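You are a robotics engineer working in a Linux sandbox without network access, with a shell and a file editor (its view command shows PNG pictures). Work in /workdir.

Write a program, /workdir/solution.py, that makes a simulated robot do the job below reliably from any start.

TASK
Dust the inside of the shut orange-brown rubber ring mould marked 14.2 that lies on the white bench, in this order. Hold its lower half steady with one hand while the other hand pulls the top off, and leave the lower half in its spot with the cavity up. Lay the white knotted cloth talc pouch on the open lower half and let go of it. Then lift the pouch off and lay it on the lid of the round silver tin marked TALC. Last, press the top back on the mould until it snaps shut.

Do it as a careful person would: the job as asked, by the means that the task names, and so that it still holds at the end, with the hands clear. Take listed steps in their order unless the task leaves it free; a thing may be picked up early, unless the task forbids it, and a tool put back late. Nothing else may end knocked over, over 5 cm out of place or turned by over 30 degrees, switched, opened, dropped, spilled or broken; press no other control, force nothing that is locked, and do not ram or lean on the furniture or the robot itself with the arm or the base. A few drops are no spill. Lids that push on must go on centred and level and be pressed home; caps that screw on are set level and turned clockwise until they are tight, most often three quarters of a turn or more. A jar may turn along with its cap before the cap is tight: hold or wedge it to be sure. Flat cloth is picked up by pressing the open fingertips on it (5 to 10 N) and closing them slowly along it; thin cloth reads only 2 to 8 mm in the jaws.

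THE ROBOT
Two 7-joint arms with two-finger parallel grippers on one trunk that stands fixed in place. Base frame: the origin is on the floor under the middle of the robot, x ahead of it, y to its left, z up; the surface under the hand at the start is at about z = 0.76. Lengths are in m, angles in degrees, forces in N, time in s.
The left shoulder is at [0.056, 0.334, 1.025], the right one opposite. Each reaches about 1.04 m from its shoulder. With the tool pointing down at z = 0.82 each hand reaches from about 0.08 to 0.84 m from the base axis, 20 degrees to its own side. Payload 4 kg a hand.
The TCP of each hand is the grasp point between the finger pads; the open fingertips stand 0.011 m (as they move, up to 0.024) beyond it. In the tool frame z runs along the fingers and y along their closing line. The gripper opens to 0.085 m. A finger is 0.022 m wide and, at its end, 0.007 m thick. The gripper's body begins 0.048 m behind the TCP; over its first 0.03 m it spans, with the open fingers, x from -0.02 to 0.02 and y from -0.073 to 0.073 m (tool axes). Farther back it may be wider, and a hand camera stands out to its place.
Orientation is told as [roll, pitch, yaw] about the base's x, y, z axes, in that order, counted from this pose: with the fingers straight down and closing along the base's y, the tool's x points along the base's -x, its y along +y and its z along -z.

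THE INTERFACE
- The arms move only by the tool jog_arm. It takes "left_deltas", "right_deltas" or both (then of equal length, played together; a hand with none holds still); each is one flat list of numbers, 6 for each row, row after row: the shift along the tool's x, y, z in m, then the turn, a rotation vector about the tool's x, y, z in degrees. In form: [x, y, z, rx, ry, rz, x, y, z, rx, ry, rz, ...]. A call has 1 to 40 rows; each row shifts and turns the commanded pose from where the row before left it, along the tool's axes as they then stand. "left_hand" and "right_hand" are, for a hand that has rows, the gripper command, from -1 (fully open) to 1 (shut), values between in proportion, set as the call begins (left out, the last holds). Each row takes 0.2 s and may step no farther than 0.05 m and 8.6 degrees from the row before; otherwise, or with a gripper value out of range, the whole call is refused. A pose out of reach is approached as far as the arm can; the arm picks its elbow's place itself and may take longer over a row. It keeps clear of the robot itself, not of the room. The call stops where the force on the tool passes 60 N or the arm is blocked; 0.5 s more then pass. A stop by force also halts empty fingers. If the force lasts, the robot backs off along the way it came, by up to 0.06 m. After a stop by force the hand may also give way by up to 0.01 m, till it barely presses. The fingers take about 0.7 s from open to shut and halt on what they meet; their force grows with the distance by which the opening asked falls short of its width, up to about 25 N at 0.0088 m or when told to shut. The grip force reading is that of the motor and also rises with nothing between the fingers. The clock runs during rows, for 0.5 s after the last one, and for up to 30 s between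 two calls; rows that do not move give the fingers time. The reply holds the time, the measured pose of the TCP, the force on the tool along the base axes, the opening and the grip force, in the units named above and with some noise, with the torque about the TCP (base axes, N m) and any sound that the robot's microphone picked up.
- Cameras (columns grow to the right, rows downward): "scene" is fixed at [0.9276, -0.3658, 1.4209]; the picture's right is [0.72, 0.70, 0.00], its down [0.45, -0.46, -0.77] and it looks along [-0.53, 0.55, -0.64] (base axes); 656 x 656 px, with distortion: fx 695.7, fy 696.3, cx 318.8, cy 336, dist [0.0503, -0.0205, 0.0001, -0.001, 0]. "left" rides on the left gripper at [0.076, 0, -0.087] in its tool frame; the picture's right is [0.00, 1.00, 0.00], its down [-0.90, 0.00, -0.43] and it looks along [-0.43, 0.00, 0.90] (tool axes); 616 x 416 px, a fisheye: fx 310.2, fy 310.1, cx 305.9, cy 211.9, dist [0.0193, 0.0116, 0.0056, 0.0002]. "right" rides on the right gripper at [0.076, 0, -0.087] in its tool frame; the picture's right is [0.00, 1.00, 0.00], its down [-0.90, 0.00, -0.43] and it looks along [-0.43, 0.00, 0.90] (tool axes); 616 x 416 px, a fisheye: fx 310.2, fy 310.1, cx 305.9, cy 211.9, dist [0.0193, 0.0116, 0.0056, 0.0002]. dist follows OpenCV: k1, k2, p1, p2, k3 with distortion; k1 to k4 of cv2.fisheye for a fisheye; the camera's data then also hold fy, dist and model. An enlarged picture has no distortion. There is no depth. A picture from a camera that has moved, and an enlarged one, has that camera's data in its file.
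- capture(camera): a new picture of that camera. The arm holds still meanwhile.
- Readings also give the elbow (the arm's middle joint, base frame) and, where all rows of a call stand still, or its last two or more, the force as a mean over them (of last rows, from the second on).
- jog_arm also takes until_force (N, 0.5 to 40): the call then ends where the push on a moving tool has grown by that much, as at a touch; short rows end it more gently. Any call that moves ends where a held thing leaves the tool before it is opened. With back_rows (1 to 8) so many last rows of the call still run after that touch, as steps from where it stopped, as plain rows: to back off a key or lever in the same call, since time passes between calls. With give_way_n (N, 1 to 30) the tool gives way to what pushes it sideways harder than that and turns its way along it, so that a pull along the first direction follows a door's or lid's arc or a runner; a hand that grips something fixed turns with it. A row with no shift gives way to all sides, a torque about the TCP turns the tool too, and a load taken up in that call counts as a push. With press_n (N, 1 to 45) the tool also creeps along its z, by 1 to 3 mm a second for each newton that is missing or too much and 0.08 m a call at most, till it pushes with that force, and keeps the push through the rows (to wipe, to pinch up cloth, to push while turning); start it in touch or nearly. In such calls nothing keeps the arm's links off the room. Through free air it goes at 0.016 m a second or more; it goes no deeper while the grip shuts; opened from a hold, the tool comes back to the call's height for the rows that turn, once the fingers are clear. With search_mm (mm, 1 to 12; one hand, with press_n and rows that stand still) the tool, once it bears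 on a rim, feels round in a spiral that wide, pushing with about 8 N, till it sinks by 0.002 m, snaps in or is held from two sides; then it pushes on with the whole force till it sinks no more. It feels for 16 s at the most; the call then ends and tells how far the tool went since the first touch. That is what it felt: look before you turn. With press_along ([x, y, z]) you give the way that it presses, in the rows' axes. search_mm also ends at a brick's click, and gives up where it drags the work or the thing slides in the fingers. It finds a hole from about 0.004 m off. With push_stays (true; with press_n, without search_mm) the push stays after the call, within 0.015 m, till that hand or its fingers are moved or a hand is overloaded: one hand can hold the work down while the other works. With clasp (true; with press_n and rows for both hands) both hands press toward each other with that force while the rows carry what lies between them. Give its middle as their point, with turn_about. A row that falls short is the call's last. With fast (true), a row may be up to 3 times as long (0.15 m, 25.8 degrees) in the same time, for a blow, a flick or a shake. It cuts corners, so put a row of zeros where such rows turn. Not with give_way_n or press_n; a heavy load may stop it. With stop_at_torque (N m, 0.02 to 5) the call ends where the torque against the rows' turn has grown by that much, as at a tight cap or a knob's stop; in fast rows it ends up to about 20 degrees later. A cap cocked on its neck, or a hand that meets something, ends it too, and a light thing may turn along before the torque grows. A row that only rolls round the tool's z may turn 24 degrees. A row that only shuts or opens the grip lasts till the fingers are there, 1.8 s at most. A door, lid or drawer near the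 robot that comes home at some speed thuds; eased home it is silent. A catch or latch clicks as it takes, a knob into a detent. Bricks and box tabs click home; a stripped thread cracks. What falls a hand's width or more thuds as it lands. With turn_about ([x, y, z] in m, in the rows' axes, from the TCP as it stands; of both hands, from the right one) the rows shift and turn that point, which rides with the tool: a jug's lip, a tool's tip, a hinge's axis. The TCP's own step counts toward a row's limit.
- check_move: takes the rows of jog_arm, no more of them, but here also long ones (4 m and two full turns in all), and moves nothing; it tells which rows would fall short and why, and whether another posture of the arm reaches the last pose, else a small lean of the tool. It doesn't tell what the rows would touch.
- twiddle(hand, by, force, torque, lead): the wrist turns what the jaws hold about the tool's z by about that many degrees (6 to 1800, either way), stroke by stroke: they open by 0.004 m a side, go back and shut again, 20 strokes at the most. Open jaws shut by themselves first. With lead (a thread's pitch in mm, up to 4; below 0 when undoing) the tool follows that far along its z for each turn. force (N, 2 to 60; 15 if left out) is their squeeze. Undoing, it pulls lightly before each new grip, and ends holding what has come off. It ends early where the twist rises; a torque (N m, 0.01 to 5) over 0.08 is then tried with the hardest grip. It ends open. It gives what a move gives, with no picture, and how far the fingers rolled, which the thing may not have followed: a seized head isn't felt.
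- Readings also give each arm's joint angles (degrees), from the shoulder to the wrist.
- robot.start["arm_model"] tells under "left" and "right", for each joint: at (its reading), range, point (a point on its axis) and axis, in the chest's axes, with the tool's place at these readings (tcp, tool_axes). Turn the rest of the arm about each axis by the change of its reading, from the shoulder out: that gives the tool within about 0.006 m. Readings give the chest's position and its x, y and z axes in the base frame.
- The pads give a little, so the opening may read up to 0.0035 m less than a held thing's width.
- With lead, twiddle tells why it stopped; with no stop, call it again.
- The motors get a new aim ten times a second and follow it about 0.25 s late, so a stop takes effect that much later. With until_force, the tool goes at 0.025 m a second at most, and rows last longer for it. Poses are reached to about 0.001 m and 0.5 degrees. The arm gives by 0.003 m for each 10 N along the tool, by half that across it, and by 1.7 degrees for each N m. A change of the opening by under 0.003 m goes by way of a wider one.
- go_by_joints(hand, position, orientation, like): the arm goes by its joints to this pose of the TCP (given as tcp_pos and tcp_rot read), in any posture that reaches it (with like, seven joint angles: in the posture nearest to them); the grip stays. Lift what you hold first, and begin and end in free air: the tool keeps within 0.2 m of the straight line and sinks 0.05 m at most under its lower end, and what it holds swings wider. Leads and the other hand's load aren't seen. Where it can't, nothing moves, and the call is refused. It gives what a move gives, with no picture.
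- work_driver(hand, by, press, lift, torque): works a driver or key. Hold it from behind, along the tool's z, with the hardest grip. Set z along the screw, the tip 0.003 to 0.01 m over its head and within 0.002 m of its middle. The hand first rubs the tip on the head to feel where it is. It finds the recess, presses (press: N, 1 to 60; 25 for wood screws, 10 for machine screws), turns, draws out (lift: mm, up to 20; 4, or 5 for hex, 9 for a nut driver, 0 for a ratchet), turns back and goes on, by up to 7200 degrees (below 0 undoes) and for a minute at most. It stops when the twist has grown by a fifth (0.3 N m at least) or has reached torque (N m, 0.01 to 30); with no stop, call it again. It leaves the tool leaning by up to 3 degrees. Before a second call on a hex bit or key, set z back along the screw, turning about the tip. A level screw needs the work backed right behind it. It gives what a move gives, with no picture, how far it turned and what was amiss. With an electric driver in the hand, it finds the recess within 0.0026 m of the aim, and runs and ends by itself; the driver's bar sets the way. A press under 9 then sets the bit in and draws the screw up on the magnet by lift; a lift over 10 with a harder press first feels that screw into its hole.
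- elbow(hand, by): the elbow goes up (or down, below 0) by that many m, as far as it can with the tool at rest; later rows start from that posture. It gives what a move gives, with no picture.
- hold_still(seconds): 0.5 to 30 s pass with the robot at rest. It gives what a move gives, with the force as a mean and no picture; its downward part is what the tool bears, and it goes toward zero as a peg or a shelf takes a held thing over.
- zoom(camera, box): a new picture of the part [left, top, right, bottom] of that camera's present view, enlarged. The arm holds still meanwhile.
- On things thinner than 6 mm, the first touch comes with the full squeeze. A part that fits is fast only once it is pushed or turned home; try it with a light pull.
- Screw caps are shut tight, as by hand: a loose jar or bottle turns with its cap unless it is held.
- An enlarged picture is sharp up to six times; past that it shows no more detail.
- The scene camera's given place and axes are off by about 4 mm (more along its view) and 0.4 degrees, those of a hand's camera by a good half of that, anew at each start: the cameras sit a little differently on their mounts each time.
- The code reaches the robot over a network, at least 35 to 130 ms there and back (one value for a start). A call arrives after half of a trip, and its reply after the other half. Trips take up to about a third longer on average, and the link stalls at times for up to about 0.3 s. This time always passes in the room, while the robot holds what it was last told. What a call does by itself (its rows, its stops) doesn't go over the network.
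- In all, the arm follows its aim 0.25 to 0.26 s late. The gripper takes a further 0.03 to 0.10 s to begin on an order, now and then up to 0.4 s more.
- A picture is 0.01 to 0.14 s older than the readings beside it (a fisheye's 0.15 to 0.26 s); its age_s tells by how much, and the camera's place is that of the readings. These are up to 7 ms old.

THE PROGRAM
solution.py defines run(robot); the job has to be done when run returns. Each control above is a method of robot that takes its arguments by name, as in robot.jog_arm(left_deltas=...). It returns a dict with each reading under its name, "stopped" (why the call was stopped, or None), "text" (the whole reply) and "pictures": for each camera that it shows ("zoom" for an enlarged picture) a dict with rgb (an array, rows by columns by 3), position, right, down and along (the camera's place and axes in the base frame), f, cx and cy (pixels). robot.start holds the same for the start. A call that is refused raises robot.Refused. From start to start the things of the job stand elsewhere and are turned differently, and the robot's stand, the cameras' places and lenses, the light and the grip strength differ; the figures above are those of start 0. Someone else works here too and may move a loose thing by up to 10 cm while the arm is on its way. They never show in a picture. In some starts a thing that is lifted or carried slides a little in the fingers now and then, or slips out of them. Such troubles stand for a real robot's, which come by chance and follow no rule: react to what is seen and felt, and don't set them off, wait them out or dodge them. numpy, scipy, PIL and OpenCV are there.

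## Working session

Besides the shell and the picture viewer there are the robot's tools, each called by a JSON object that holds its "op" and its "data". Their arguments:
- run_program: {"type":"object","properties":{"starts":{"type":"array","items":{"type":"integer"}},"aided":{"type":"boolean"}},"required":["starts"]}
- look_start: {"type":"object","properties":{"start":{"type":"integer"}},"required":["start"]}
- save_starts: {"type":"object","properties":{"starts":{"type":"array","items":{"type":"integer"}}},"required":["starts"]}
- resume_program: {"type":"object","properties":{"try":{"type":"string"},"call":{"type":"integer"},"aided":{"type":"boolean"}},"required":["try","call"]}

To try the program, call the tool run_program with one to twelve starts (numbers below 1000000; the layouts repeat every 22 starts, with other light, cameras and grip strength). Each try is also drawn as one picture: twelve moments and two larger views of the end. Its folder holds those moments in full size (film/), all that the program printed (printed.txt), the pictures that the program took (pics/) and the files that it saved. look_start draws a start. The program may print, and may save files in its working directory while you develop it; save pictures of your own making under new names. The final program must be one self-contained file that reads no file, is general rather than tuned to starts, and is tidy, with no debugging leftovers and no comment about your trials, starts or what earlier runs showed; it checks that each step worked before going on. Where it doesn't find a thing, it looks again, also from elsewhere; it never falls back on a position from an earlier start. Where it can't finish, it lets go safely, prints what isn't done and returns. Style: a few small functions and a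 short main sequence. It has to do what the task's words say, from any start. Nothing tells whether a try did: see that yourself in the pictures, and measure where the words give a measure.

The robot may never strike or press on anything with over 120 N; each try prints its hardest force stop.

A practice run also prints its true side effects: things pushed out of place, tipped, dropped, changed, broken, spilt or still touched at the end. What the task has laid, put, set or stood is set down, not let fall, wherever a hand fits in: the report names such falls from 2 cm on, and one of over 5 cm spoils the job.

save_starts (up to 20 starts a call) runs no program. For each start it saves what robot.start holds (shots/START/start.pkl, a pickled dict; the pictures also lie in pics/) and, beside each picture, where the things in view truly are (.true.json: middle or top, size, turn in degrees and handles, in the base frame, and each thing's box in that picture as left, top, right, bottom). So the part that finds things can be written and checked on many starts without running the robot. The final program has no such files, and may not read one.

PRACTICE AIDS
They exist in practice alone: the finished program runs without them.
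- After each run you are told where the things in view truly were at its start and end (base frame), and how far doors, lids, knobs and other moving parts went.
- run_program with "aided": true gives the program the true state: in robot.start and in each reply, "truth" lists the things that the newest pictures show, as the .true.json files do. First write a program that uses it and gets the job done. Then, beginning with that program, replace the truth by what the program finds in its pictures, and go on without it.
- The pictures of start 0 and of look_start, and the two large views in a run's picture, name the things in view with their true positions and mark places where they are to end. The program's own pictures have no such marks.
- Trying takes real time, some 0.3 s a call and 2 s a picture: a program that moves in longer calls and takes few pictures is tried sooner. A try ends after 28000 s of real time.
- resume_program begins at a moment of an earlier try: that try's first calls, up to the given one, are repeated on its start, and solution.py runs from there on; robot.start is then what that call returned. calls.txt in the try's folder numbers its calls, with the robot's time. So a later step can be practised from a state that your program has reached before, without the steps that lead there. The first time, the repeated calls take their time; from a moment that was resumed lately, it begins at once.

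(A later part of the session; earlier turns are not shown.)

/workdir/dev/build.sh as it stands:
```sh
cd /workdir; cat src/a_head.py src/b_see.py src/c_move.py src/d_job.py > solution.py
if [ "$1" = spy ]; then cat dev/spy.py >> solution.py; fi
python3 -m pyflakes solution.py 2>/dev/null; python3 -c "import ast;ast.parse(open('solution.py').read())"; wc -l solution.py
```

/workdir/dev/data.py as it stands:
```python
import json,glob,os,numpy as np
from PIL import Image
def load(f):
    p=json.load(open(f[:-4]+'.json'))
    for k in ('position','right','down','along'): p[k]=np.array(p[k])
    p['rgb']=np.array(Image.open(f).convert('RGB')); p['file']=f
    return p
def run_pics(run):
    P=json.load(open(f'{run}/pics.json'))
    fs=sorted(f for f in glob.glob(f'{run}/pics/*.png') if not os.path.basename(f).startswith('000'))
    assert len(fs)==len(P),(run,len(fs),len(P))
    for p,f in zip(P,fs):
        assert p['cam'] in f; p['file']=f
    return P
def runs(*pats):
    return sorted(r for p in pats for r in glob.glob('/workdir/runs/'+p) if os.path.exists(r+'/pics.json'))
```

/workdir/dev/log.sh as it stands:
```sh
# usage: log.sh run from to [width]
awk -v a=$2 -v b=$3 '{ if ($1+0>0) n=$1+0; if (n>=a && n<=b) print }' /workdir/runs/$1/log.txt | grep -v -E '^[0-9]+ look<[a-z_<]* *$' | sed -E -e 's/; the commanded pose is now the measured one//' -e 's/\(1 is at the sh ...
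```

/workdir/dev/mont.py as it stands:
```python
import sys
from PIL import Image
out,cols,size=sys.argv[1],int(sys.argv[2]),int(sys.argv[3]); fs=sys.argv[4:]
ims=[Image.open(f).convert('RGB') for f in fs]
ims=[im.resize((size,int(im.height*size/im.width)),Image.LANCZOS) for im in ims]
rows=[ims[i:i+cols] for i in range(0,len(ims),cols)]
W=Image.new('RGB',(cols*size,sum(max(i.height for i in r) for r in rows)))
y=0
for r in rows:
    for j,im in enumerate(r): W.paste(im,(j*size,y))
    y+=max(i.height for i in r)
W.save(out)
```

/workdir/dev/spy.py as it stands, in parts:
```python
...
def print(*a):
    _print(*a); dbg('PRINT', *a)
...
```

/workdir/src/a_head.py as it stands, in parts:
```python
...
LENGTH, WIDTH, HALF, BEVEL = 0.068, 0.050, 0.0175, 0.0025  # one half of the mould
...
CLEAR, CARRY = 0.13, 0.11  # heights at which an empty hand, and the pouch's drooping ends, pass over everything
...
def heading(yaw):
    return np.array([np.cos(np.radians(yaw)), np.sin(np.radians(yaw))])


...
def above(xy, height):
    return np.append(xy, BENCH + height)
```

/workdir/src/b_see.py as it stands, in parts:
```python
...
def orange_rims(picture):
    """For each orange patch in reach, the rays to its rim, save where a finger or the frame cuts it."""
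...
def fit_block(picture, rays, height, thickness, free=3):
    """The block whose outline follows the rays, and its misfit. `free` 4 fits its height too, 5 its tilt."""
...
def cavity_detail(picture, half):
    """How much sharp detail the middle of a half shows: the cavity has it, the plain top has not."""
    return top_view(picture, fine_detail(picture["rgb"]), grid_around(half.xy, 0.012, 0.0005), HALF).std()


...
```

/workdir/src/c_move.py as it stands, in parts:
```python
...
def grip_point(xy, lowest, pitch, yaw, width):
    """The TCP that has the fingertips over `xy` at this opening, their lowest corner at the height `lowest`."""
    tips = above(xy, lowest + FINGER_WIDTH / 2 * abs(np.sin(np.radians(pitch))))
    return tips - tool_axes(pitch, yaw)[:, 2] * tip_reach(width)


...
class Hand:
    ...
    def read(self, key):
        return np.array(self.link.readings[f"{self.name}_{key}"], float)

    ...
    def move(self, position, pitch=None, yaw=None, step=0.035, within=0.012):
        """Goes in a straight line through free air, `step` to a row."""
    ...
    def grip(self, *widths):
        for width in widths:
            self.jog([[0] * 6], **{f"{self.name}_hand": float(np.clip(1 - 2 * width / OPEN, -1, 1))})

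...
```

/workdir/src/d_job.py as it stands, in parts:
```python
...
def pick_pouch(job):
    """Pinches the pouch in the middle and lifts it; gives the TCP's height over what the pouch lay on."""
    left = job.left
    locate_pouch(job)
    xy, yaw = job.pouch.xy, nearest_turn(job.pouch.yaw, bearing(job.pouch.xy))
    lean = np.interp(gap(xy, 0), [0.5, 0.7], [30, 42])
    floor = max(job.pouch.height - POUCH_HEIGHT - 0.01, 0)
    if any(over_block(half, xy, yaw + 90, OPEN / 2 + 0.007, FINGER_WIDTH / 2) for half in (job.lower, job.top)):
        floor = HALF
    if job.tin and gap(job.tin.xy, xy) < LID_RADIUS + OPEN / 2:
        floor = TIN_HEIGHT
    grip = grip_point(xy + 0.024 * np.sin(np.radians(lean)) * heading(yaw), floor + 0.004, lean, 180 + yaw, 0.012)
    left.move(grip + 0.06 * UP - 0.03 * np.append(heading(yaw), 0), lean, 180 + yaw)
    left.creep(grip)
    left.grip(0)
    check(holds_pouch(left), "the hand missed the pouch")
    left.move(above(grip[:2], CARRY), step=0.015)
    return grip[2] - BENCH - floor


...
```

{"op": "resume_program", "data": {"try": "014_start3", "call": 89, "aided": true}}

```text
start 3: the program ran to its end; ended at 173 s after 25 calls; force stops 0; side effects: none; picture: runs/019_start3/film.png
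truly, at the start (base frame, m): ring mould middle [0.52, -0.05, 0.77], turned -90.0 degrees; talc pouch middle [0.511, 0.217, 0.778]; talc tin lid middle [0.745, 0.15, 0.778], turned -90.0 degrees; power switch middle [0.695, 0.422, 0.964], turned to 90.0 degrees (shut 0.0, open 90.0); emergency stop middle [0.705, 0.413, 1.057], slid to 0.0 (shut 0.0, open 0.007); mould top middle [0.52, -0.05, 0.786], turned -90.0 degrees; heat key middle [0.747, 0.46, 0.989], slid to -0.0 (shut 0.0, open 0.002); zero key middle [0.743, 0.463, 0.963], slid to -0.0 (shut 0.0, open 0.002); talc tin middle [0.745, 0.15, 0.771], turned -90.0 degrees; wax ring middle [0.746, 0.031, 0.767], turned -82.0 degrees; wax ring middle [0.741, -0.01, 0.767], turned -104.0 degrees; bench scale tare button middle [0.734, -0.275, 0.779], slid to -0.0 (shut 0.0, open 0.002); steel ring tray middle [0.75, -0.02, 0.768], turned -88.0 degrees
truly, at the end (base frame, m): ring mould middle [0.519, -0.051, 0.77], turned -90.0 degrees; talc pouch middle [0.753, 0.158, 0.801]; talc tin lid middle [0.745, 0.15, 0.778], turned -90.0 degrees; talc tin middle [0.745, 0.15, 0.771], turned -90.0 degrees; wax ring middle [0.746, 0.031, 0.767], turned -82.0 degrees; wax ring middle [0.741, -0.01, 0.767], turned -104.0 degrees; steel ring tray middle [0.75, -0.02, 0.768], turned -88.0 degrees; wax offcut middle [0.852, 0.047, 0.764], turned -50.0 degrees; wax offcut middle [0.881, 0.179, 0.767], turned -80.0 degrees; scrap wax tub middle [0.9, 0.16, 0.787], turned -95.0 degrees; wax offcut middle [0.902, 0.139, 0.767], turned -120.0 degrees; wax offcut middle [0.923, 0.183, 0.767], turned 80.0 degrees; ring size mandrel middle [0.92, -0.03, 0.837], turned -90.0 degrees; mould top middle [0.52, -0.159, 0.769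], turned -89.0 degrees; rubber stamp middle [0.74, -0.39, 0.796], turned -84.0 degrees; ink pad middle [0.77, -0.53, 0.768], turned -90.0 degrees
truly, parts that move: power switch turns from 0 (shut) to 90 (open) degrees: 90 at the start, 90 to 90 on the way, 90 at the end; emergency stop slides from 0 (shut) to 7 (open) mm: 0 at the start, 0 to 0 on the way, 0 at the end; heat key slides from 0 (shut) to 2 (open) mm: -0 at the start, -0 to -0 on the way, -0 at the end; zero key slides from 0 (shut) to 2 (open) mm: -0 at the start, -0 to -0 on the way, -0 at the end; bench scale tare button slides from 0 (shut) to 2 (open) mm: -0 at the start, -0 to -0 on the way, -0 at the end
[ 66.   31.2   2.3  97.1  37.1  44.8 -89.6]
[ 66.   31.2   2.3  97.1  37.1  44.8 -89.6] [ 0.4116 -0.0879  0.9204] [  -0.3   29.4 -179.9]
```

```bash
cd /workdir; bash dev/log.sh 019_start3 1 30 250 | grep -v "^[0-9]* move<look"; python3 - <<'E'
s=open('src/d_job.py').read()
a='''    grip = grip_point(xy + 0.024 * np.sin(np.radians(lean)) * heading(yaw), floor + 0.004, lean, 180 + yaw, 0.012)
'''
b='''    grip = np.append(xy, grip_point(xy, floor + 0.004, lean, 180 + yaw, 0.012)[2])
'''
assert a in s
s=s.replace(a,b).replace("left.move(above(grip[:2], CARRY), step=0.015)","left.move(above(xy, CARRY), step=0.015)")
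open('src/d_job.py','w').write(s)
E
bash dev/build.sh spy
cat > dev/sum.sh <<'E'
# compact summary of spy runs
for r in "$@"; do echo "== $r"; grep -E "heard|PRINT|out of reach|left the tool|blocked|force" /workdir/runs/$r/log.txt | sed -E 's/ [LR] \[.*J\[[^]]*\]//' | cut -c1-200
python3 - <<X
import re
for h in 'LR':
    J=[eval(m) for l in open('/workdir/runs/$r/log.txt') for m in re.findall(' '+h+r' \[.*? J(\[[^]]*\])',l)]
    print(h,'j4max',max(j[3] for j in J),'j5',min(j[4] for j in J),max(j[4] for j in J),'j6',min(j[5] for j in J),max(j[5] for j in J),'j7',min(j[6] for j in J),max(j[6] for j in J),end=' | ')
print()
X
done
E
```

```text
   > find_tin (0.7455 0.1505 yaw 0.0 h 0.0230 t 0.0)
   > find_tin (0.7455 0.1505 yaw 0.0 h 0.0230 t 0.0)
   > find_pouch (0.5119 -0.0491 yaw -171.7 h 0.0525 t 0.0)
11 move<pick_pouch t149.7 L [0.4812, -0.0542, 0.8686] [0.4, 30.7, -171.8] F[0.3, -0.2, 0.3] w0.0853 g0.1 J[60, 38, 6, 97, 40, 38, -95]  
12 shift<creep t153.7 L [0.5113, -0.0488, 0.8068] [0.4, 30.7, -171.8] F[0.2, 1.1, 0.3] w0.0853 g0.0 J[59, 46, 9, 96, 43, 30, -98]  
13 grip<pick_pouch t155.8 L [0.5113, -0.0493, 0.8079] [0.6, 30.9, -171.6] F[-0.9, 1.4, 3.5] w0.0162 g26.6 J[60, 46, 10, 96, 43, 30, -98]   pouch=[0.522, -0.048, 0.792, 0, 0]
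14 move<pick_pouch t157.5 L [0.5107, -0.0469, 0.8697] [-0.3, 30.9, -171.5] F[-0.1, 0.7, 0.2] w0.0156 g26.3 J[57, 40, 5, 93, 40, 39, -92]   pouch=[0.522, -0.044, 0.85, 0, 0]
15 move<carry_pouch t161.5 L [0.7457, 0.1485, 0.8683] [-0.2, 30.6, -139.1] F[-0.6, 0.7, -1.1] w0.0156 g26.0 J[29, 56, 7, 58, 27, 57, -80]   pouch=[0.753, 0.157, 0.848, 0, 0]
16 move<carry_pouch t163.0 L [0.7466, 0.15, 0.837] [0.2, 31.2, -138.3] F[0.1, 0.0, -0.7] w0.0156 g26.2 J[30, 58, 8, 60, 28, 53, -83]   pouch=[0.754, 0.159, 0.817, 0, 0]
17 shift<touch_down t166.1 L [0.7462, 0.1502, 0.8167] [0.2, 31.2, -138.3] F[0.6, 0.0, 1.0] w0.0156 g25.9 J[30, 59, 8, 61, 28, 51, -84] ['TOUCH']  pouch=[0.754, 0.159, 0.801, 0, 0]
18 grip<carry_pouch t167.5 L [0.7459, 0.1504, 0.8158] [0.1, 31.2, -138.4] F[-0.3, -0.7, 0.0] w0.0854 g0.1 J[30, 59, 8, 61, 28, 51, -84]  
19 move<rise t168.8 L [0.7479, 0.1514, 0.8911] [-0.1, 30.8, -138.3] F[-0.3, -0.2, 0.2] w0.0854 g0.1 J[29, 55, 7, 56, 26, 60, -79]  
   > find_pouch (0.7421 0.1583 yaw -137.7 h 0.0600 t 0.0)
777 solution.py
```

{"op": "run_program", "data": {"starts": [15,19,8,23,39,27], "aided": true}}

```text
start 15: the program ran to its end; ended at 213 s after 138 calls; force stops 0; side effects: none; picture: runs/020_start15/film.png
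truly, at the start (base frame, m): ring mould middle [0.47, -0.05, 0.77], turned -90.0 degrees; talc pouch middle [0.534, 0.034, 0.778]; talc tin lid middle [0.695, 0.15, 0.778], turned -90.0 degrees; emergency stop middle [0.655, 0.413, 1.057], slid to 0.0 (shut 0.0, open 0.007); mould top middle [0.47, -0.05, 0.786], turned -90.0 degrees; bench scale tare button middle [0.684, -0.275, 0.779], slid to -0.0 (shut 0.0, open 0.002); wax ring middle [0.691, -0.01, 0.767], turned -104.0 degrees; rubber stamp middle [0.69, -0.39, 0.796], turned -84.0 degrees; bench scale middle [0.77, -0.22, 0.769], turned -90.0 degrees; steel ring tray middle [0.7, -0.02, 0.768], turned -88.0 degrees; wax ring middle [0.696, 0.031, 0.767], turned -82.0 degrees; talc tin middle [0.695, 0.15, 0.771], turned -90.0 degrees; wax offcut middle [0.802, 0.047, 0.764], turned -50.0 degrees; ring size mandrel middle [0.87, -0.03, 0.837], turned -90.0 degrees; ink pad middle [0.72, -0.53, 0.768], turned -90.0 degrees
truly, at the end (base frame, m): ring mould middle [0.469, -0.047, 0.77], turned -91.0 degrees; talc pouch middle [0.697, 0.16, 0.801]; talc tin lid middle [0.695, 0.15, 0.778], turned -90.0 degrees; mould top middle [0.469, -0.047, 0.786], turned -92.0 degrees; wax ring middle [0.691, -0.01, 0.767], turned -104.0 degrees; steel ring tray middle [0.7, -0.02, 0.768], turned -88.0 degrees; wax ring middle [0.696, 0.031, 0.767], turned -82.0 degrees; bench scale tare button middle [0.684, -0.275, 0.779], slid to -0.0 (shut 0.0, open 0.002); emergency stop middle [0.655, 0.413, 1.057], slid to 0.0 (shut 0.0, open 0.007); bench scale middle [0.77, -0.22, 0.769], turned -90.0 degrees; talc tin middle [0.695, 0.15, 0.771], turned -90.0 degrees; rubber stamp middle [0.69, -0.39, 0.796], turned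 -84.0 degrees; wax offcut middle [0.802, 0.047, 0.764], turned -50.0 degrees; ring size mandrel middle [0.87, -0.03, 0.837], turned -90.0 degrees
truly, parts that move: emergency stop slides from 0 (shut) to 7 (open) mm: 0 at the start, 0 to 0 on the way, 0 at the end; bench scale tare button slides from 0 (shut) to 2 (open) mm: -0 at the start, -0 to -0 on the way, -0 at the end
Done.

start 19: the program ran to its end; ended at 57 s after 61 calls; force stops 0; side effects: none; picture: runs/020_start19/film.png
truly, at the start (base frame, m): ring mould middle [0.52, -0.15, 0.77], turned -90.0 degrees; talc pouch middle [0.461, -0.005, 0.778]; talc tin lid middle [0.745, 0.05, 0.778], turned -90.0 degrees; mould top middle [0.52, -0.15, 0.786], turned -90.0 degrees; emergency stop middle [0.705, 0.313, 1.057], slid to 0.0 (shut 0.0, open 0.007); power switch middle [0.695, 0.322, 0.964], turned to 90.0 degrees (shut 0.0, open 90.0); heat key middle [0.747, 0.359, 0.989], slid to -0.0 (shut 0.0, open 0.002); bench scale tare button middle [0.734, -0.375, 0.779], slid to -0.0 (shut 0.0, open 0.002); wax ring middle [0.741, -0.11, 0.767], turned -104.0 degrees; fan key middle [0.767, 0.381, 0.989], slid to -0.0 (shut 0.0, open 0.002); steel ring tray middle [0.75, -0.12, 0.768], turned -88.0 degrees; wax ring middle [0.746, -0.069, 0.767], turned -82.0 degrees; rubber stamp middle [0.74, -0.49, 0.796], turned -84.0 degrees; talc tin middle [0.745, 0.05, 0.771], turned -90.0 degrees
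truly, at the end (base frame, m): ring mould middle [0.52, -0.15, 0.77], turned -90.0 degrees; talc pouch middle [0.461, -0.005, 0.778]; talc tin lid middle [0.745, 0.05, 0.778], turned -90.0 degrees; emergency stop middle [0.705, 0.313, 1.057], slid to 0.0 (shut 0.0, open 0.007); ink pad middle [0.77, -0.63, 0.768], turned -90.0 degrees; heat key middle [0.747, 0.359, 0.989], slid to -0.0 (shut 0.0, open 0.002); rubber stamp middle [0.74, -0.49, 0.796], turned -84.0 degrees; mould top middle [0.52, -0.15, 0.786], turned -90.0 degrees; fan key middle [0.767, 0.381, 0.989], slid to -0.0 (shut 0.0, open 0.002); talc tin middle [0.745, 0.05, 0.771], turned -90.0 degrees
truly, parts that move: emergency stop slides from 0 (shut) to 7 (open) mm: 0 at the start, 0 to 0 on the way, 0 at the end; power switch turns from 0 (shut) to 90 (open) degrees: 90 at the start, 90 to 90 on the way, 90 at the end; heat key slides from 0 (shut) to 2 (open) mm: -0 at the start, -0 to -0 on the way, -0 at the end; bench scale tare button slides from 0 (shut) to 2 (open) mm: -0 at the start, -0 to -0 on the way, -0 at the end; fan key slides from 0 (shut) to 2 (open) mm: -0 at the start, -0 to -0 on the way, -0 at the end; top unit drawer slides from 0 (shut) to 370 (open) mm: -0 at the start, -0 to -0 on the way, -0 at the end; spray bottle trigger turns from 0 (shut) to 20 (open) degrees: -0 at the start, -0 to -0 on the way, -0 at the end
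open_mould: the mould was not found
open_mould: the mould was not found
open_mould: the mould was not found
open_mould: the right hand fell short of its aim
open_mould: the right hand fell short of its aim
open_mould: the right hand fell short of its aim
Not done: pull the top off; lay the pouch on the lower half; lay the pouch on the tin; press the top back on

start 8: the program ran to its end; ended at 189 s after 122 calls; force stops 0; side effects: none; picture: runs/020_start8/film.png
truly, at the start (base frame, m): ring mould middle [0.52, -0.1, 0.77], turned -90.0 degrees; talc pouch middle [0.555, 0.306, 0.778]; talc tin lid middle [0.745, 0.1, 0.778], turned -90.0 degrees; mould top middle [0.52, -0.1, 0.786], turned -90.0 degrees; power switch middle [0.695, 0.372, 0.964], turned to 90.0 degrees (shut 0.0, open 90.0); fan key middle [0.767, 0.431, 0.989], slid to -0.0 (shut 0.0, open 0.002); wax ring middle [0.741, -0.06, 0.767], turned -104.0 degrees; bench scale tare button middle [0.734, -0.325, 0.779], slid to -0.0 (shut 0.0, open 0.002); steel ring tray middle [0.75, -0.07, 0.768], turned -88.0 degrees; wax ring middle [0.746, -0.019, 0.767], turned -82.0 degrees; back key middle [0.786, 0.453, 0.989], slid to -0.0 (shut 0.0, open 0.002); stop key middle [0.806, 0.475, 0.989], slid to -0.0 (shut 0.0, open 0.002); temp minus key middle [0.802, 0.479, 0.963], slid to -0.0 (shut 0.0, open 0.002); bench scale middle [0.82, -0.27, 0.769], turned -90.0 degrees; talc tin middle [0.745, 0.1, 0.771], turned -90.0 degrees; rubber stamp middle [0.74, -0.44, 0.796], turned -84.0 degrees
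truly, at the end (base frame, m): ring mould middle [0.52, -0.1, 0.77], turned -90.0 degrees; talc pouch middle [0.75, 0.102, 0.801]; talc tin lid middle [0.745, 0.1, 0.778], turned -90.0 degrees; mould top middle [0.52, -0.1, 0.786], turned -90.0 degrees; wax ring middle [0.741, -0.06, 0.767], turned -104.0 degrees; steel ring tray middle [0.75, -0.07, 0.768], turned -88.0 degrees; wax ring middle [0.746, -0.019, 0.767], turned -82.0 degrees; bench scale tare button middle [0.734, -0.325, 0.779], slid to -0.0 (shut 0.0, open 0.002); bench scale middle [0.82, -0.27, 0.769], turned -90.0 degrees; talc tin middle [0.745, 0.1, 0.771], turned -90.0 degrees; rubber stamp middle [0.74, -0.44, 0.796], turned -84.0 degrees; wax offcut middle [0.852, -0.003, 0.764], turned -50.0 degrees; ring size mandrel middle [0.92, -0.08, 0.837], turned -90.0 degrees
truly, parts that move: power switch turns from 0 (shut) to 90 (open) degrees: 90 at the start, 90 to 90 on the way, 90 at the end; fan key slides from 0 (shut) to 2 (open) mm: -0 at the start, -0 to -0 on the way, -0 at the end; bench scale tare button slides from 0 (shut) to 2 (open) mm: -0 at the start, -0 to -0 on the way, -0 at the end; back key slides from 0 (shut) to 2 (open) mm: -0 at the start, -0 to -0 on the way, -0 at the end; stop key slides from 0 (shut) to 2 (open) mm: -0 at the start, -0 to -0 on the way, -0 at the end; temp minus key slides from 0 (shut) to 2 (open) mm: -0 at the start, -0 to -0 on the way, -0 at the end; second unit drawer slides from 0 (shut) to 370 (open) mm: 0 at the start, 0 to 0 on the way, 0 at the end
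Done.

start 23: the program ran to its end; ended at 302 s after 193 calls; force stops 0; side effects: none; picture: runs/020_start23/film.png
truly, at the start (base frame, m): ring mould middle [0.57, -0.15, 0.77], turned -90.0 degrees; talc pouch middle [0.683, 0.23, 0.778]; talc tin lid middle [0.795, 0.05, 0.778], turned -90.0 degrees; emergency stop middle [0.755, 0.313, 1.057], slid to 0.0 (shut 0.0, open 0.007); power switch middle [0.745, 0.322, 0.964], turned to 90.0 degrees (shut 0.0, open 90.0); mould top middle [0.57, -0.15, 0.786], turned -90.0 degrees; heat key middle [0.797, 0.36, 0.989], slid to -0.0 (shut 0.0, open 0.002); zero key middle [0.793, 0.363, 0.963], slid to -0.0 (shut 0.0, open 0.002); fan key middle [0.817, 0.382, 0.989], slid to -0.0 (shut 0.0, open 0.002); time minus key middle [0.812, 0.385, 0.963], slid to -0.0 (shut 0.0, open 0.002); talc tin middle [0.795, 0.05, 0.771], turned -90.0 degrees; back key middle [0.836, 0.403, 0.989], slid to -0.0 (shut 0.0, open 0.002); time plus key middle [0.832, 0.407, 0.963], slid to -0.0 (shut 0.0, open 0.002); third program key middle [0.828, 0.411, 0.936], slid to -0.0 (shut 0.0, open 0.002); stop key middle [0.856, 0.425, 0.989], slid to -0.0 (shut 0.0, open 0.002); temp minus key middle [0.852, 0.429, 0.963], slid to -0.0 (shut 0.0, open 0.002)
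truly, at the end (base frame, m): ring mould middle [0.569, -0.149, 0.77], turned -90.0 degrees; talc pouch middle [0.797, 0.06, 0.801]; talc tin lid middle [0.795, 0.05, 0.778], turned -90.0 degrees; mould top middle [0.569, -0.149, 0.786], turned -90.0 degrees; wax ring middle [0.791, -0.11, 0.767], turned -104.0 degrees; steel ring tray middle [0.8, -0.12, 0.768], turned -88.0 degrees; wax ring middle [0.796, -0.069, 0.767], turned -82.0 degrees; power switch middle [0.745, 0.322, 0.964], turned to 90.0 degrees (shut 0.0, open 90.0); bench scale tare button middle [0.784, -0.375, 0.779], slid to -0.0 (shut 0.0, open 0.002); emergency stop middle [0.755, 0.313, 1.057], slid to 0.0 (shut 0.0, open 0.007); bench scale middle [0.87, -0.32, 0.769], turned -90.0 degrees; talc tin middle [0.795, 0.05, 0.771], turned -90.0 degrees; rubber stamp middle [0.79, -0.49, 0.796], turned -84.0 degrees; wax offcut middle [0.902, -0.053, 0.764], turned -50.0 degrees; ring size mandrel middle [0.97, -0.13, 0.837], turned -90.0 degrees
truly, parts that move: emergency stop slides from 0 (shut) to 7 (open) mm: 0 at the start, 0 to 0 on the way, 0 at the end; power switch turns from 0 (shut) to 90 (open) degrees: 90 at the start, 90 to 90 on the way, 90 at the end; heat key slides from 0 (shut) to 2 (open) mm: -0 at the start, -0 to -0 on the way, -0 at the end; zero key slides from 0 (shut) to 2 (open) mm: -0 at the start, -0 to -0 on the way, -0 at the end; fan key slides from 0 (shut) to 2 (open) mm: -0 at the start, -0 to -0 on the way, -0 at the end; time minus key slides from 0 (shut) to 2 (open) mm: -0 at the start, -0 to -0 on the way, -0 at the end; back key slides from 0 (shut) to 2 (open) mm: -0 at the start, -0 to -0 on the way, -0 at the end; time plus key slides from 0 (shut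) to 2 (open) mm: -0 at the start, -0 to -0 on the way, -0 at the end
dust_mould: the pouch does not lie squarely on it
Done.

start 39: the program ran to its end; ended at 189 s after 122 calls; force stops 0; side effects: none; picture: runs/020_start39/film.png
truly, at the start (base frame, m): ring mould middle [0.52, -0.05, 0.77], turned -90.0 degrees; talc pouch middle [0.6, 0.118, 0.778]; talc tin lid middle [0.745, 0.15, 0.778], turned -90.0 degrees; power switch middle [0.695, 0.422, 0.964], turned to 90.0 degrees (shut 0.0, open 90.0); fan key middle [0.767, 0.482, 0.989], slid to -0.0 (shut 0.0, open 0.002); mould top middle [0.52, -0.05, 0.786], turned -90.0 degrees; back key middle [0.786, 0.503, 0.989], slid to -0.0 (shut 0.0, open 0.002); time plus key middle [0.782, 0.507, 0.963], slid to -0.0 (shut 0.0, open 0.002); stop key middle [0.806, 0.525, 0.989], slid to -0.0 (shut 0.0, open 0.002); temp minus key middle [0.802, 0.529, 0.963], slid to -0.0 (shut 0.0, open 0.002); talc tin middle [0.745, 0.15, 0.771], turned -90.0 degrees; start key middle [0.826, 0.547, 0.989], slid to -0.0 (shut 0.0, open 0.002); temp plus key middle [0.821, 0.551, 0.963], slid to -0.0 (shut 0.0, open 0.002); first program key middle [0.817, 0.555, 0.936], slid to -0.0 (shut 0.0, open 0.002); bench scale tare button middle [0.734, -0.275, 0.779], slid to -0.0 (shut 0.0, open 0.002)
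truly, at the end (base frame, m): ring mould middle [0.519, -0.049, 0.77], turned -90.0 degrees; talc pouch middle [0.747, 0.149, 0.801]; talc tin lid middle [0.745, 0.15, 0.778], turned -90.0 degrees; mould top middle [0.519, -0.049, 0.786], turned -90.0 degrees; wax ring middle [0.741, -0.01, 0.767], turned -104.0 degrees; steel ring tray middle [0.75, -0.02, 0.768], turned -88.0 degrees; wax ring middle [0.746, 0.031, 0.767], turned -82.0 degrees; bench scale tare button middle [0.734, -0.275, 0.779], slid to -0.0 (shut 0.0, open 0.002); bench scale middle [0.82, -0.22, 0.769], turned -90.0 degrees; talc tin middle [0.745, 0.15, 0.771], turned -90.0 degrees; rubber stamp middle [0.74, -0.39, 0.796], turned -84.0 degrees; wax offcut middle [0.852, 0.047, 0.764], turned -50.0 degrees; ring size mandrel middle [0.92, -0.03, 0.837], turned -90.0 degrees
truly, parts that move: power switch turns from 0 (shut) to 90 (open) degrees: 90 at the start, 90 to 90 on the way, 90 at the end; fan key slides from 0 (shut) to 2 (open) mm: -0 at the start, -0 to -0 on the way, -0 at the end; back key slides from 0 (shut) to 2 (open) mm: -0 at the start, -0 to -0 on the way, -0 at the end; time plus key slides from 0 (shut) to 2 (open) mm: -0 at the start, -0 to -0 on the way, -0 at the end; stop key slides from 0 (shut) to 2 (open) mm: -0 at the start, -0 to -0 on the way, -0 at the end; temp minus key slides from 0 (shut) to 2 (open) mm: -0 at the start, -0 to -0 on the way, -0 at the end; start key slides from 0 (shut) to 2 (open) mm: -0 at the start, -0 to -0 on the way, -0 at the end; temp plus key slides from 0 (shut) to 2 (open) mm: -0 at the start, -0 to -0 on the way, -0 at the end
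Done.

start 27: the program ran to its end; ended at 188 s after 120 calls; force stops 0; side effects: none; picture: runs/020_start27/film.png
truly, at the start (base frame, m): ring mould middle [0.52, -0.15, 0.77], turned -90.0 degrees; talc pouch middle [0.47, 0.033, 0.778]; talc tin lid middle [0.745, 0.05, 0.778], turned -90.0 degrees; power switch middle [0.695, 0.322, 0.964], turned to 90.0 degrees (shut 0.0, open 90.0); mould top middle [0.52, -0.15, 0.786], turned -90.0 degrees; heat key middle [0.747, 0.36, 0.989], slid to -0.0 (shut 0.0, open 0.002); zero key middle [0.743, 0.363, 0.963], slid to -0.0 (shut 0.0, open 0.002); fan key middle [0.767, 0.382, 0.989], slid to -0.0 (shut 0.0, open 0.002); time minus key middle [0.762, 0.385, 0.963], slid to -0.0 (shut 0.0, open 0.002); back key middle [0.786, 0.403, 0.989], slid to -0.0 (shut 0.0, open 0.002); time plus key middle [0.782, 0.407, 0.963], slid to -0.0 (shut 0.0, open 0.002); talc tin middle [0.745, 0.05, 0.771], turned -90.0 degrees; third program key middle [0.778, 0.411, 0.936], slid to -0.0 (shut 0.0, open 0.002); bench scale tare button middle [0.734, -0.375, 0.779], slid to -0.0 (shut 0.0, open 0.002); stop key middle [0.806, 0.425, 0.989], slid to -0.0 (shut 0.0, open 0.002); temp minus key middle [0.802, 0.429, 0.963], slid to -0.0 (shut 0.0, open 0.002)
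truly, at the end (base frame, m): ring mould middle [0.521, -0.149, 0.77], turned -89.0 degrees; talc pouch middle [0.748, 0.06, 0.801]; talc tin lid middle [0.745, 0.05, 0.778], turned -90.0 degrees; mould top middle [0.521, -0.149, 0.786], turned -89.0 degrees; wax ring middle [0.741, -0.11, 0.767], turned -104.0 degrees; steel ring tray middle [0.75, -0.12, 0.768], turned -88.0 degrees; wax ring middle [0.746, -0.069, 0.767], turned -82.0 degrees; bench scale tare button middle [0.734, -0.375, 0.779], slid to -0.0 (shut 0.0, open 0.002); bench scale middle [0.82, -0.32, 0.769], turned -90.0 degrees; talc tin middle [0.745, 0.05, 0.771], turned -90.0 degrees; rubber stamp middle [0.74, -0.49, 0.796], turned -84.0 degrees; wax offcut middle [0.852, -0.053, 0.764], turned -50.0 degrees; ring size mandrel middle [0.92, -0.13, 0.837], turned -90.0 degrees
truly, parts that move: power switch turns from 0 (shut) to 90 (open) degrees: 90 at the start, 90 to 90 on the way, 90 at the end; heat key slides from 0 (shut) to 2 (open) mm: -0 at the start, -0 to -0 on the way, -0 at the end; zero key slides from 0 (shut) to 2 (open) mm: -0 at the start, -0 to -0 on the way, -0 at the end; fan key slides from 0 (shut) to 2 (open) mm: -0 at the start, -0 to -0 on the way, -0 at the end; time minus key slides from 0 (shut) to 2 (open) mm: -0 at the start, -0 to -0 on the way, -0 at the end; back key slides from 0 (shut) to 2 (open) mm: -0 at the start, -0 to -0 on the way, -0 at the end; time plus key slides from 0 (shut) to 2 (open) mm: -0 at the start, -0 to -0 on the way, -0 at the end; third program key slides from 0 (shut) to 2 (open) mm: -0 at the start, -0 to -0 on the way, -0 at the end
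Done.
```

```bash
cd /workdir; bash dev/sum.sh 020_start{15,8,23,39,27}; bash dev/log.sh 020_start19 1 14 200;  grep -E "out of reach" runs/020_start19/log.txt | head -2 | cut -c1-300; python3 dev/mont.py view/a.png 2 616 $(ls runs/020_start19/pics/*.png | grep -v 000_ | head -4)
```

```text
== 020_start15
29 shift<pull_top_off<open_mould t48.1 ['heard: pop']  top=[0.47, -0.051, 0.791, -90.0, 0]
133 shift<touch_down<shut_mould t207.0 ['heard: snap', 'TOUCH']  low=[0.468, -0.047, 0.771, -91.0, 0] top=[0.468, -0.047, 0.787, -92.0, 1]
PRINT Done.
L j4max 138 j5 -46 38 j6 4 56 j7 -109 -28 | R j4max 112 j5 -2 54 j6 22 74 j7 -35 122 | 
== 020_start8
25 grip<pull_top_off<open_mould t42.9 ['heard: pop'] 
118 shut_mould<run<run t184.2 ['heard: snap']  top=[0.52, -0.1, 0.786, -90.0, 0]
PRINT Done.
L j4max 137 j5 -42 28 j6 -32 67 j7 -115 10 | R j4max 100 j5 -6 46 j6 33 71 j7 -24 134 | 
== 020_start23
26 shift<pull_top_off<open_mould t45.6 ['heard: pop']  top=[0.57, -0.15, 0.789, -90.0, 0]
PRINT dust_mould: the pouch does not lie squarely on it
189 shut_mould<run<run t298.0 ['heard: snap']  top=[0.569, -0.149, 0.786, -90.0, 0]
PRINT Done.
L j4max 127 j5 -36 32 j6 -16 83 j7 -126 24 | R j4max 111 j5 -4 42 j6 44 97 j7 -18 140 | 
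== 020_start39
28 shift<pull_top_off<open_mould t46.5 ['heard: pop']  top=[0.519, -0.05, 0.793, -90.0, 0]
118 shut_mould<run<run t184.2 ['heard: snap']  top=[0.519, -0.049, 0.786, -89.0, 0]
PRINT Done.
L j4max 131 j5 -17 60 j6 20 102 j7 -130 -42 | R j4max 110 j5 -2 49 j6 28 71 j7 -32 129 | 
== 020_start27
28 shift<pull_top_off<open_mould t46.2 ['heard: pop']  low=[0.52, -0.15, 0.771, -90.0, 2] top=[0.52, -0.15, 0.79, -90.0, 0]
116 shut_mould<run<run t184.2 ['heard: snap']  low=[0.521, -0.148, 0.77, -89.0, 0]
PRINT Done.
L j4max 125 j5 -41 29 j6 25 82 j7 -122 -36 | R j4max 102 j5 -1 47 j6 39 73 j7 -22 134 | 
1 move<locate_mould t3.2 R [0.4751, -0.3185, 0.9004] [-0.3, 0.0, -89.9] F[0.1, -0.1, 0.5] w0.0852 g0.0 J[-29, 32, -45, 104, 26, 56, 63]  
   > find_halves None None
3 move<locate_mould t4.9 R [0.4764, -0.3409, 1.0197] [0.2, -0.1, -90.0] F[-0.8, 0.4, -0.7] w0.0852 g0.1 J[-37, 24, -51, 91, 19, 74, 73]  
   > find_halves None None
5 move<locate_mould t6.8 R [0.476, -0.2173, 0.9] [0.1, 0.1, -90.1] F[0.8, 0.2, -0.1] w0.0852 g0.1 J[-14, 33, -44, 101, 27, 57, 50]  
   > find_halves None None
7 move<locate_mould t8.7 R [0.4765, -0.2407, 1.0197] [-0.1, 0.2, -90.1] F[-0.4, 0.2, 0.2] w0.0852 g0.1 J[-22, 25, -50, 89, 20, 75, 59]  
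   > find_halves None (0.5191 -0.1509 yaw 0.0 h 0.0175 t 0.0)
9 move<locate_mould t10.8 R [0.5755, -0.3191, 0.9016] [-0.2, 0.0, -89.9] F[0.5, 0.2, -0.3] w0.0852 g0.2 J[-22, 42, -42, 83, 30, 66, 66]  
   > find_halves None None
11 move<locate_mould t12.4 R [0.5724, -0.3397, 1.0207] [-0.1, 0.0, -89.9] F[0.0, -0.2, 0.0] w0.0852 g0.1 J[-25, 36, -46, 71, 25, 83, 72]  
   > find_halves None None
13 move<locate_mould t14.3 R [0.4777, -0.4173, 0.8989] [0.3, -0.3, -89.9] F[0.0, 0.8, 0.1] w0.0852 g0.2 J[-42, 33, -46, 102, 29, 56, 75]  
   > find_halves None None
51 move<locate_mould<open_mould t48.6 R [0.4773, -0.8656, 1.0013] [0.1, -0.4, -90.0] F[0.1, -0.6, -0.2] w0.0852 g0.1 J[-52, 67, -37, 2, 37, 111, 141] ['right hand out of reach, approached as far as the arm can: row 4 (row 4: joint 4 at its end (1 is at the shoulder); short by 0.018 m and 0.0 degrees
57 move<locate_mould<open_mould t54.5 R [0.556, -0.8322, 0.9215] [-0.1, -0.1, -90.0] F[-0.8, 0.6, 0.1] w0.0852 g0.0 J[-46, 74, -33, 1, 33, 105, 135] ['right hand out of reach, approached as far as the arm can: row 5 (row 5: joint 4 at its end (1 is at the shoulder); short by 0.037 m and 0.0 degrees)
```

View /workdir/view/a.png

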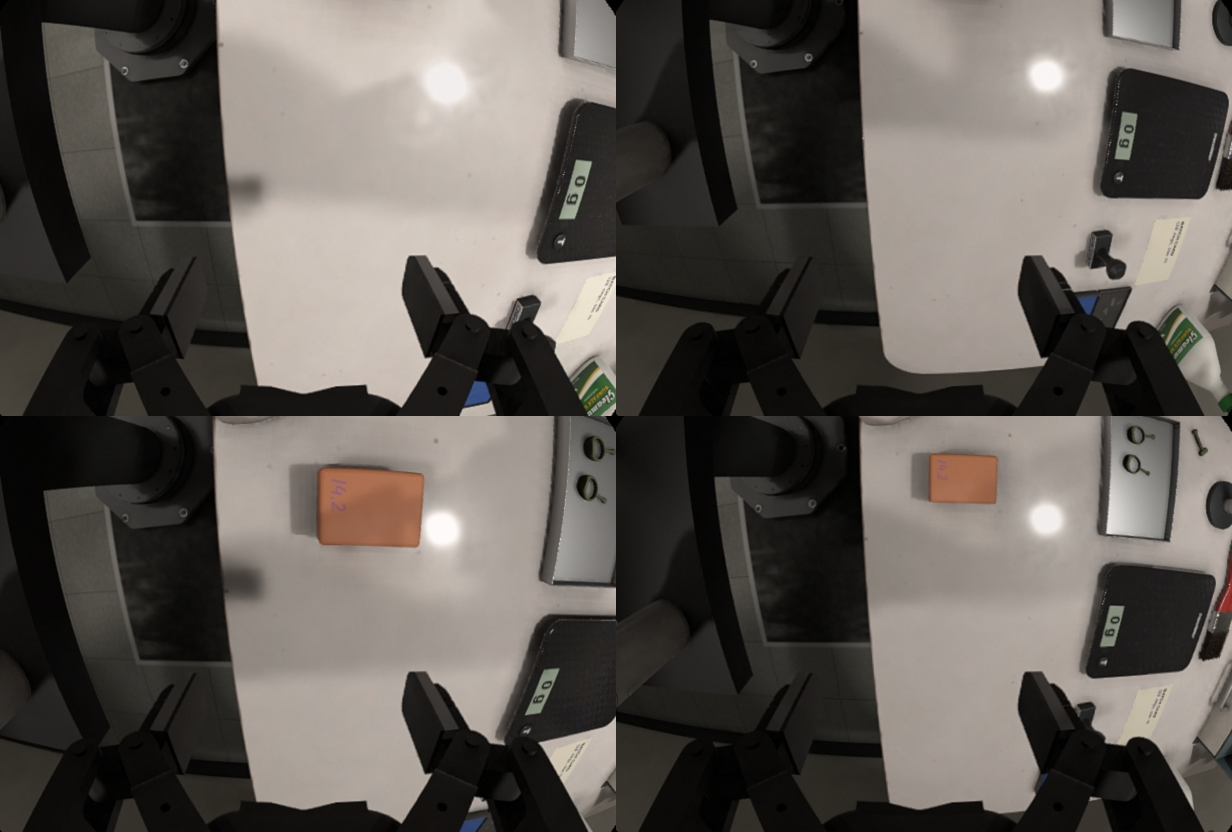

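```bash
cd /workdir; cat > dev/t8.py <<'E'
import sys; sys.path.insert(0,'dev')
from data import *
exec(open('src/a_head.py').read()+open('src/b_see.py').read())
for r in runs(*sys.argv[1:]):
    for p in run_pics(r):
        if 'locate_mould' not in p['why']: continue
        pic=load(p['file'])
        for rays in orange_rims(pic):
            s,sm=fit_block(pic,rays,2*HALF,2*HALF); h,hm=fit_block(pic,rays,HALF,HALF); f,fm=fit_block(pic,rays,2*HALF,2*HALF,4)
            T=p['truth']; shut='top' in T and T['top']['centre'][2]>0.78
            print(r[-11:],p['n'],'SHUT' if shut else 'open','camz %.3f'%pic['position'][2],'stack %.2f half %.2f free %.2f h %.1f'%(sm*1e3,hm*1e3,fm*1e3,f.height*1e3),'det %.3f %.3f'%(cavity_detail(pic,s),cavity_detail(pic,h)), s.xy.round(3))
E
python3 dev/t8.py '020_start19' | head -8; python3 dev/t8.py '01[34]*' '020_start[!1]*' 020_start15 > /tmp/t8.txt; grep SHUT /tmp/t8.txt | cut -c1-110; grep open /tmp/t8.txt | awk '{print $7,$9,$15,$16}' | sort -n | awk 'NR<=4||NR%12==0'
```

```text
020_start19 6 SHUT camz 0.988 stack 1.00 half 1.66 free 0.23 h 28.1 det 0.002 0.002 [ 0.517 -0.152]
020_start19 8 SHUT camz 1.107 stack 0.87 half 0.78 free 0.26 h 25.6 det 0.002 0.002 [ 0.517 -0.152]
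/013_start0 2 SHUT camz 0.988 stack 0.39 half 2.78 free 0.23 h 32.7 det 0.001 0.001 [ 0.521 -0.045]
/013_start0 4 SHUT camz 0.987 stack 0.29 half 2.46 free 0.26 h 34.1 det 0.002 0.002 [ 0.521 -0.045]
/013_start0 116 SHUT camz 0.988 stack 0.25 half 2.39 free 0.17 h 33.7 det 0.001 0.001 [ 0.521 -0.043]
/013_start1 2 SHUT camz 0.988 stack 0.46 half 4.30 free 0.32 h 32.8 det 0.003 0.001 [ 0.571 -0.148]
/013_start1 4 SHUT camz 0.988 stack 0.30 half 2.60 free 0.30 h 35.0 det 0.001 0.001 [ 0.571 -0.147]
/013_start1 179 SHUT camz 0.987 stack 0.36 half 2.27 free 0.24 h 33.0 det 0.001 0.001 [ 0.572 -0.147]
014_start14 2 SHUT camz 0.987 stack 0.32 half 1.67 free 0.19 h 31.5 det 0.001 0.001 [ 0.57  -0.148]
014_start14 4 SHUT camz 0.987 stack 0.51 half 2.10 free 0.21 h 31.8 det 0.002 0.002 [ 0.571 -0.148]
014_start14 123 SHUT camz 0.987 stack 0.67 half 1.93 free 0.20 h 30.8 det 0.002 0.002 [ 0.571 -0.147]
/014_start2 6 SHUT camz 0.986 stack 0.66 half 2.67 free 0.29 h 30.9 det 0.002 0.002 [ 0.521 -0.049]
/014_start2 8 SHUT camz 0.987 stack 0.54 half 2.11 free 0.31 h 31.8 det 0.001 0.002 [ 0.522 -0.049]
/014_start3 2 SHUT camz 0.987 stack 0.22 half 1.64 free 0.19 h 33.3 det 0.000 0.000 [ 0.519 -0.048]
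/014_start3 4 SHUT camz 0.987 stack 0.31 half 2.77 free 0.28 h 35.9 det 0.002 0.002 [ 0.519 -0.05 ]
/014_start4 6 SHUT camz 0.988 stack 0.28 half 0.87 free 0.13 h 39.0 det 0.000 0.000 [ 0.467 -0.096]
/014_start4 8 SHUT camz 0.987 stack 0.66 half 3.28 free 0.38 h 38.5 det 0.002 0.002 [ 0.468 -0.097]
/014_start4 144 SHUT camz 0.986 stack 0.53 half 3.14 free 0.24 h 38.1 det 0.002 0.002 [ 0.466 -0.096]
/014_start7 2 SHUT camz 0.987 stack 0.27 half 0.96 free 0.16 h 31.1 det 0.000 0.000 [ 0.568 -0.099]
/014_start7 4 SHUT camz 0.987 stack 0.47 half 2.13 free 0.23 h 32.1 det 0.002 0.002 [ 0.569 -0.099]
/014_start7 150 SHUT camz 0.986 stack 0.43 half 2.18 free 0.19 h 32.4 det 0.002 0.002 [ 0.569 -0.099]
/014_start9 6 SHUT camz 0.987 stack 0.82 half 2.16 free 0.26 h 29.6 det 0.002 0.002 [ 0.569 -0.099]
/014_start9 8 SHUT camz 1.106 stack 0.75 half 1.25 free 0.28 h 27.1 det 0.002 0.002 [ 0.569 -0.099]
/014_start9 10 SHUT camz 0.988 stack 0.46 half 2.14 free 0.23 h 32.2 det 0.002 0.002 [ 0.57  -0.099]
/014_start9 133 SHUT camz 0.988 stack 0.60 half 1.99 free 0.25 h 31.1 det 0.002 0.002 [ 0.57  -0.098]
020_start15 6 SHUT camz 0.992 stack 0.32 half 2.55 free 0.18 h 37.0 det 0.001 0.001 [ 0.469 -0.052]
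020_start15 8 SHUT camz 0.985 stack 0.30 half 2.89 free 0.19 h 36.6 det 0.002 0.002 [ 0.47  -0.052]
020_start15 138 SHUT camz 0.985 stack 0.26 half 2.83 free 0.20 h 36.2 det 0.001 0.001 [ 0.468 -0.049]
020_start23 2 SHUT camz 0.988 stack 0.76 half 3.58 free 0.29 h 30.5 det 0.003 0.001 [ 0.565 -0.151]
020_start23 4 SHUT camz 0.989 stack 0.26 half 2.39 free 0.22 h 33.9 det 0.002 0.002 [ 0.566 -0.15 ]
020_start23 193 SHUT camz 0.989 stack 0.37 half 2.22 free 0.20 h 32.8 det 0.001 0.002 [ 0.566 -0.149]
020_start27 6 SHUT camz 0.988 stack 1.55 half 4.24 free 0.52 h 43.8 det 0.001 0.001 [ 0.524 -0.15 ]
020_start27 8 SHUT camz 1.105 stack 0.58 half 2.24 free 0.31 h 40.6 det 0.002 0.002 [ 0.523 -0.148]
020_start27 120 SHUT camz 0.990 stack 1.22 half 3.83 free 0.20 h 42.4 det 0.001 0.001 [ 0.523 -0.147]
020_start39 6 SHUT camz 0.987 stack 0.30 half 3.24 free 0.25 h 33.7 det 0.003 0.002 [ 0.521 -0.05 ]
020_start39 8 SHUT camz 0.988 stack 0.21 half 2.60 free 0.21 h 35.0 det 0.001 0.001 [ 0.521 -0.05 ]
020_start39 122 SHUT camz 0.987 stack 0.17 half 2.52 free 0.16 h 34.4 det 0.001 0.002 [ 0.519 -0.05 ]
/020_start8 2 SHUT camz 0.988 stack 0.32 half 1.33 free 0.17 h 37.7 det 0.001 0.001 [ 0.52  -0.098]
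/020_start8 4 SHUT camz 0.988 stack 0.42 half 3.01 free 0.22 h 37.4 det 0.002 0.002 [ 0.52  -0.099]
/020_start8 122 SHUT camz 0.987 stack 0.30 half 2.86 free 0.21 h 36.6 det 0.002 0.002 [ 0.52  -0.099]
1.34 1.23 0.078 0.081
1.34 1.24 0.082 0.087
1.36 1.25 0.079 0.082
1.97 0.59 0.090 0.087
2.15 0.40 0.078 0.083
2.66 0.24 0.080 0.090
4.12 1.00 0.002 0.002
4.84 0.56 0.001 0.002
5.07 0.93 0.001 0.002
```

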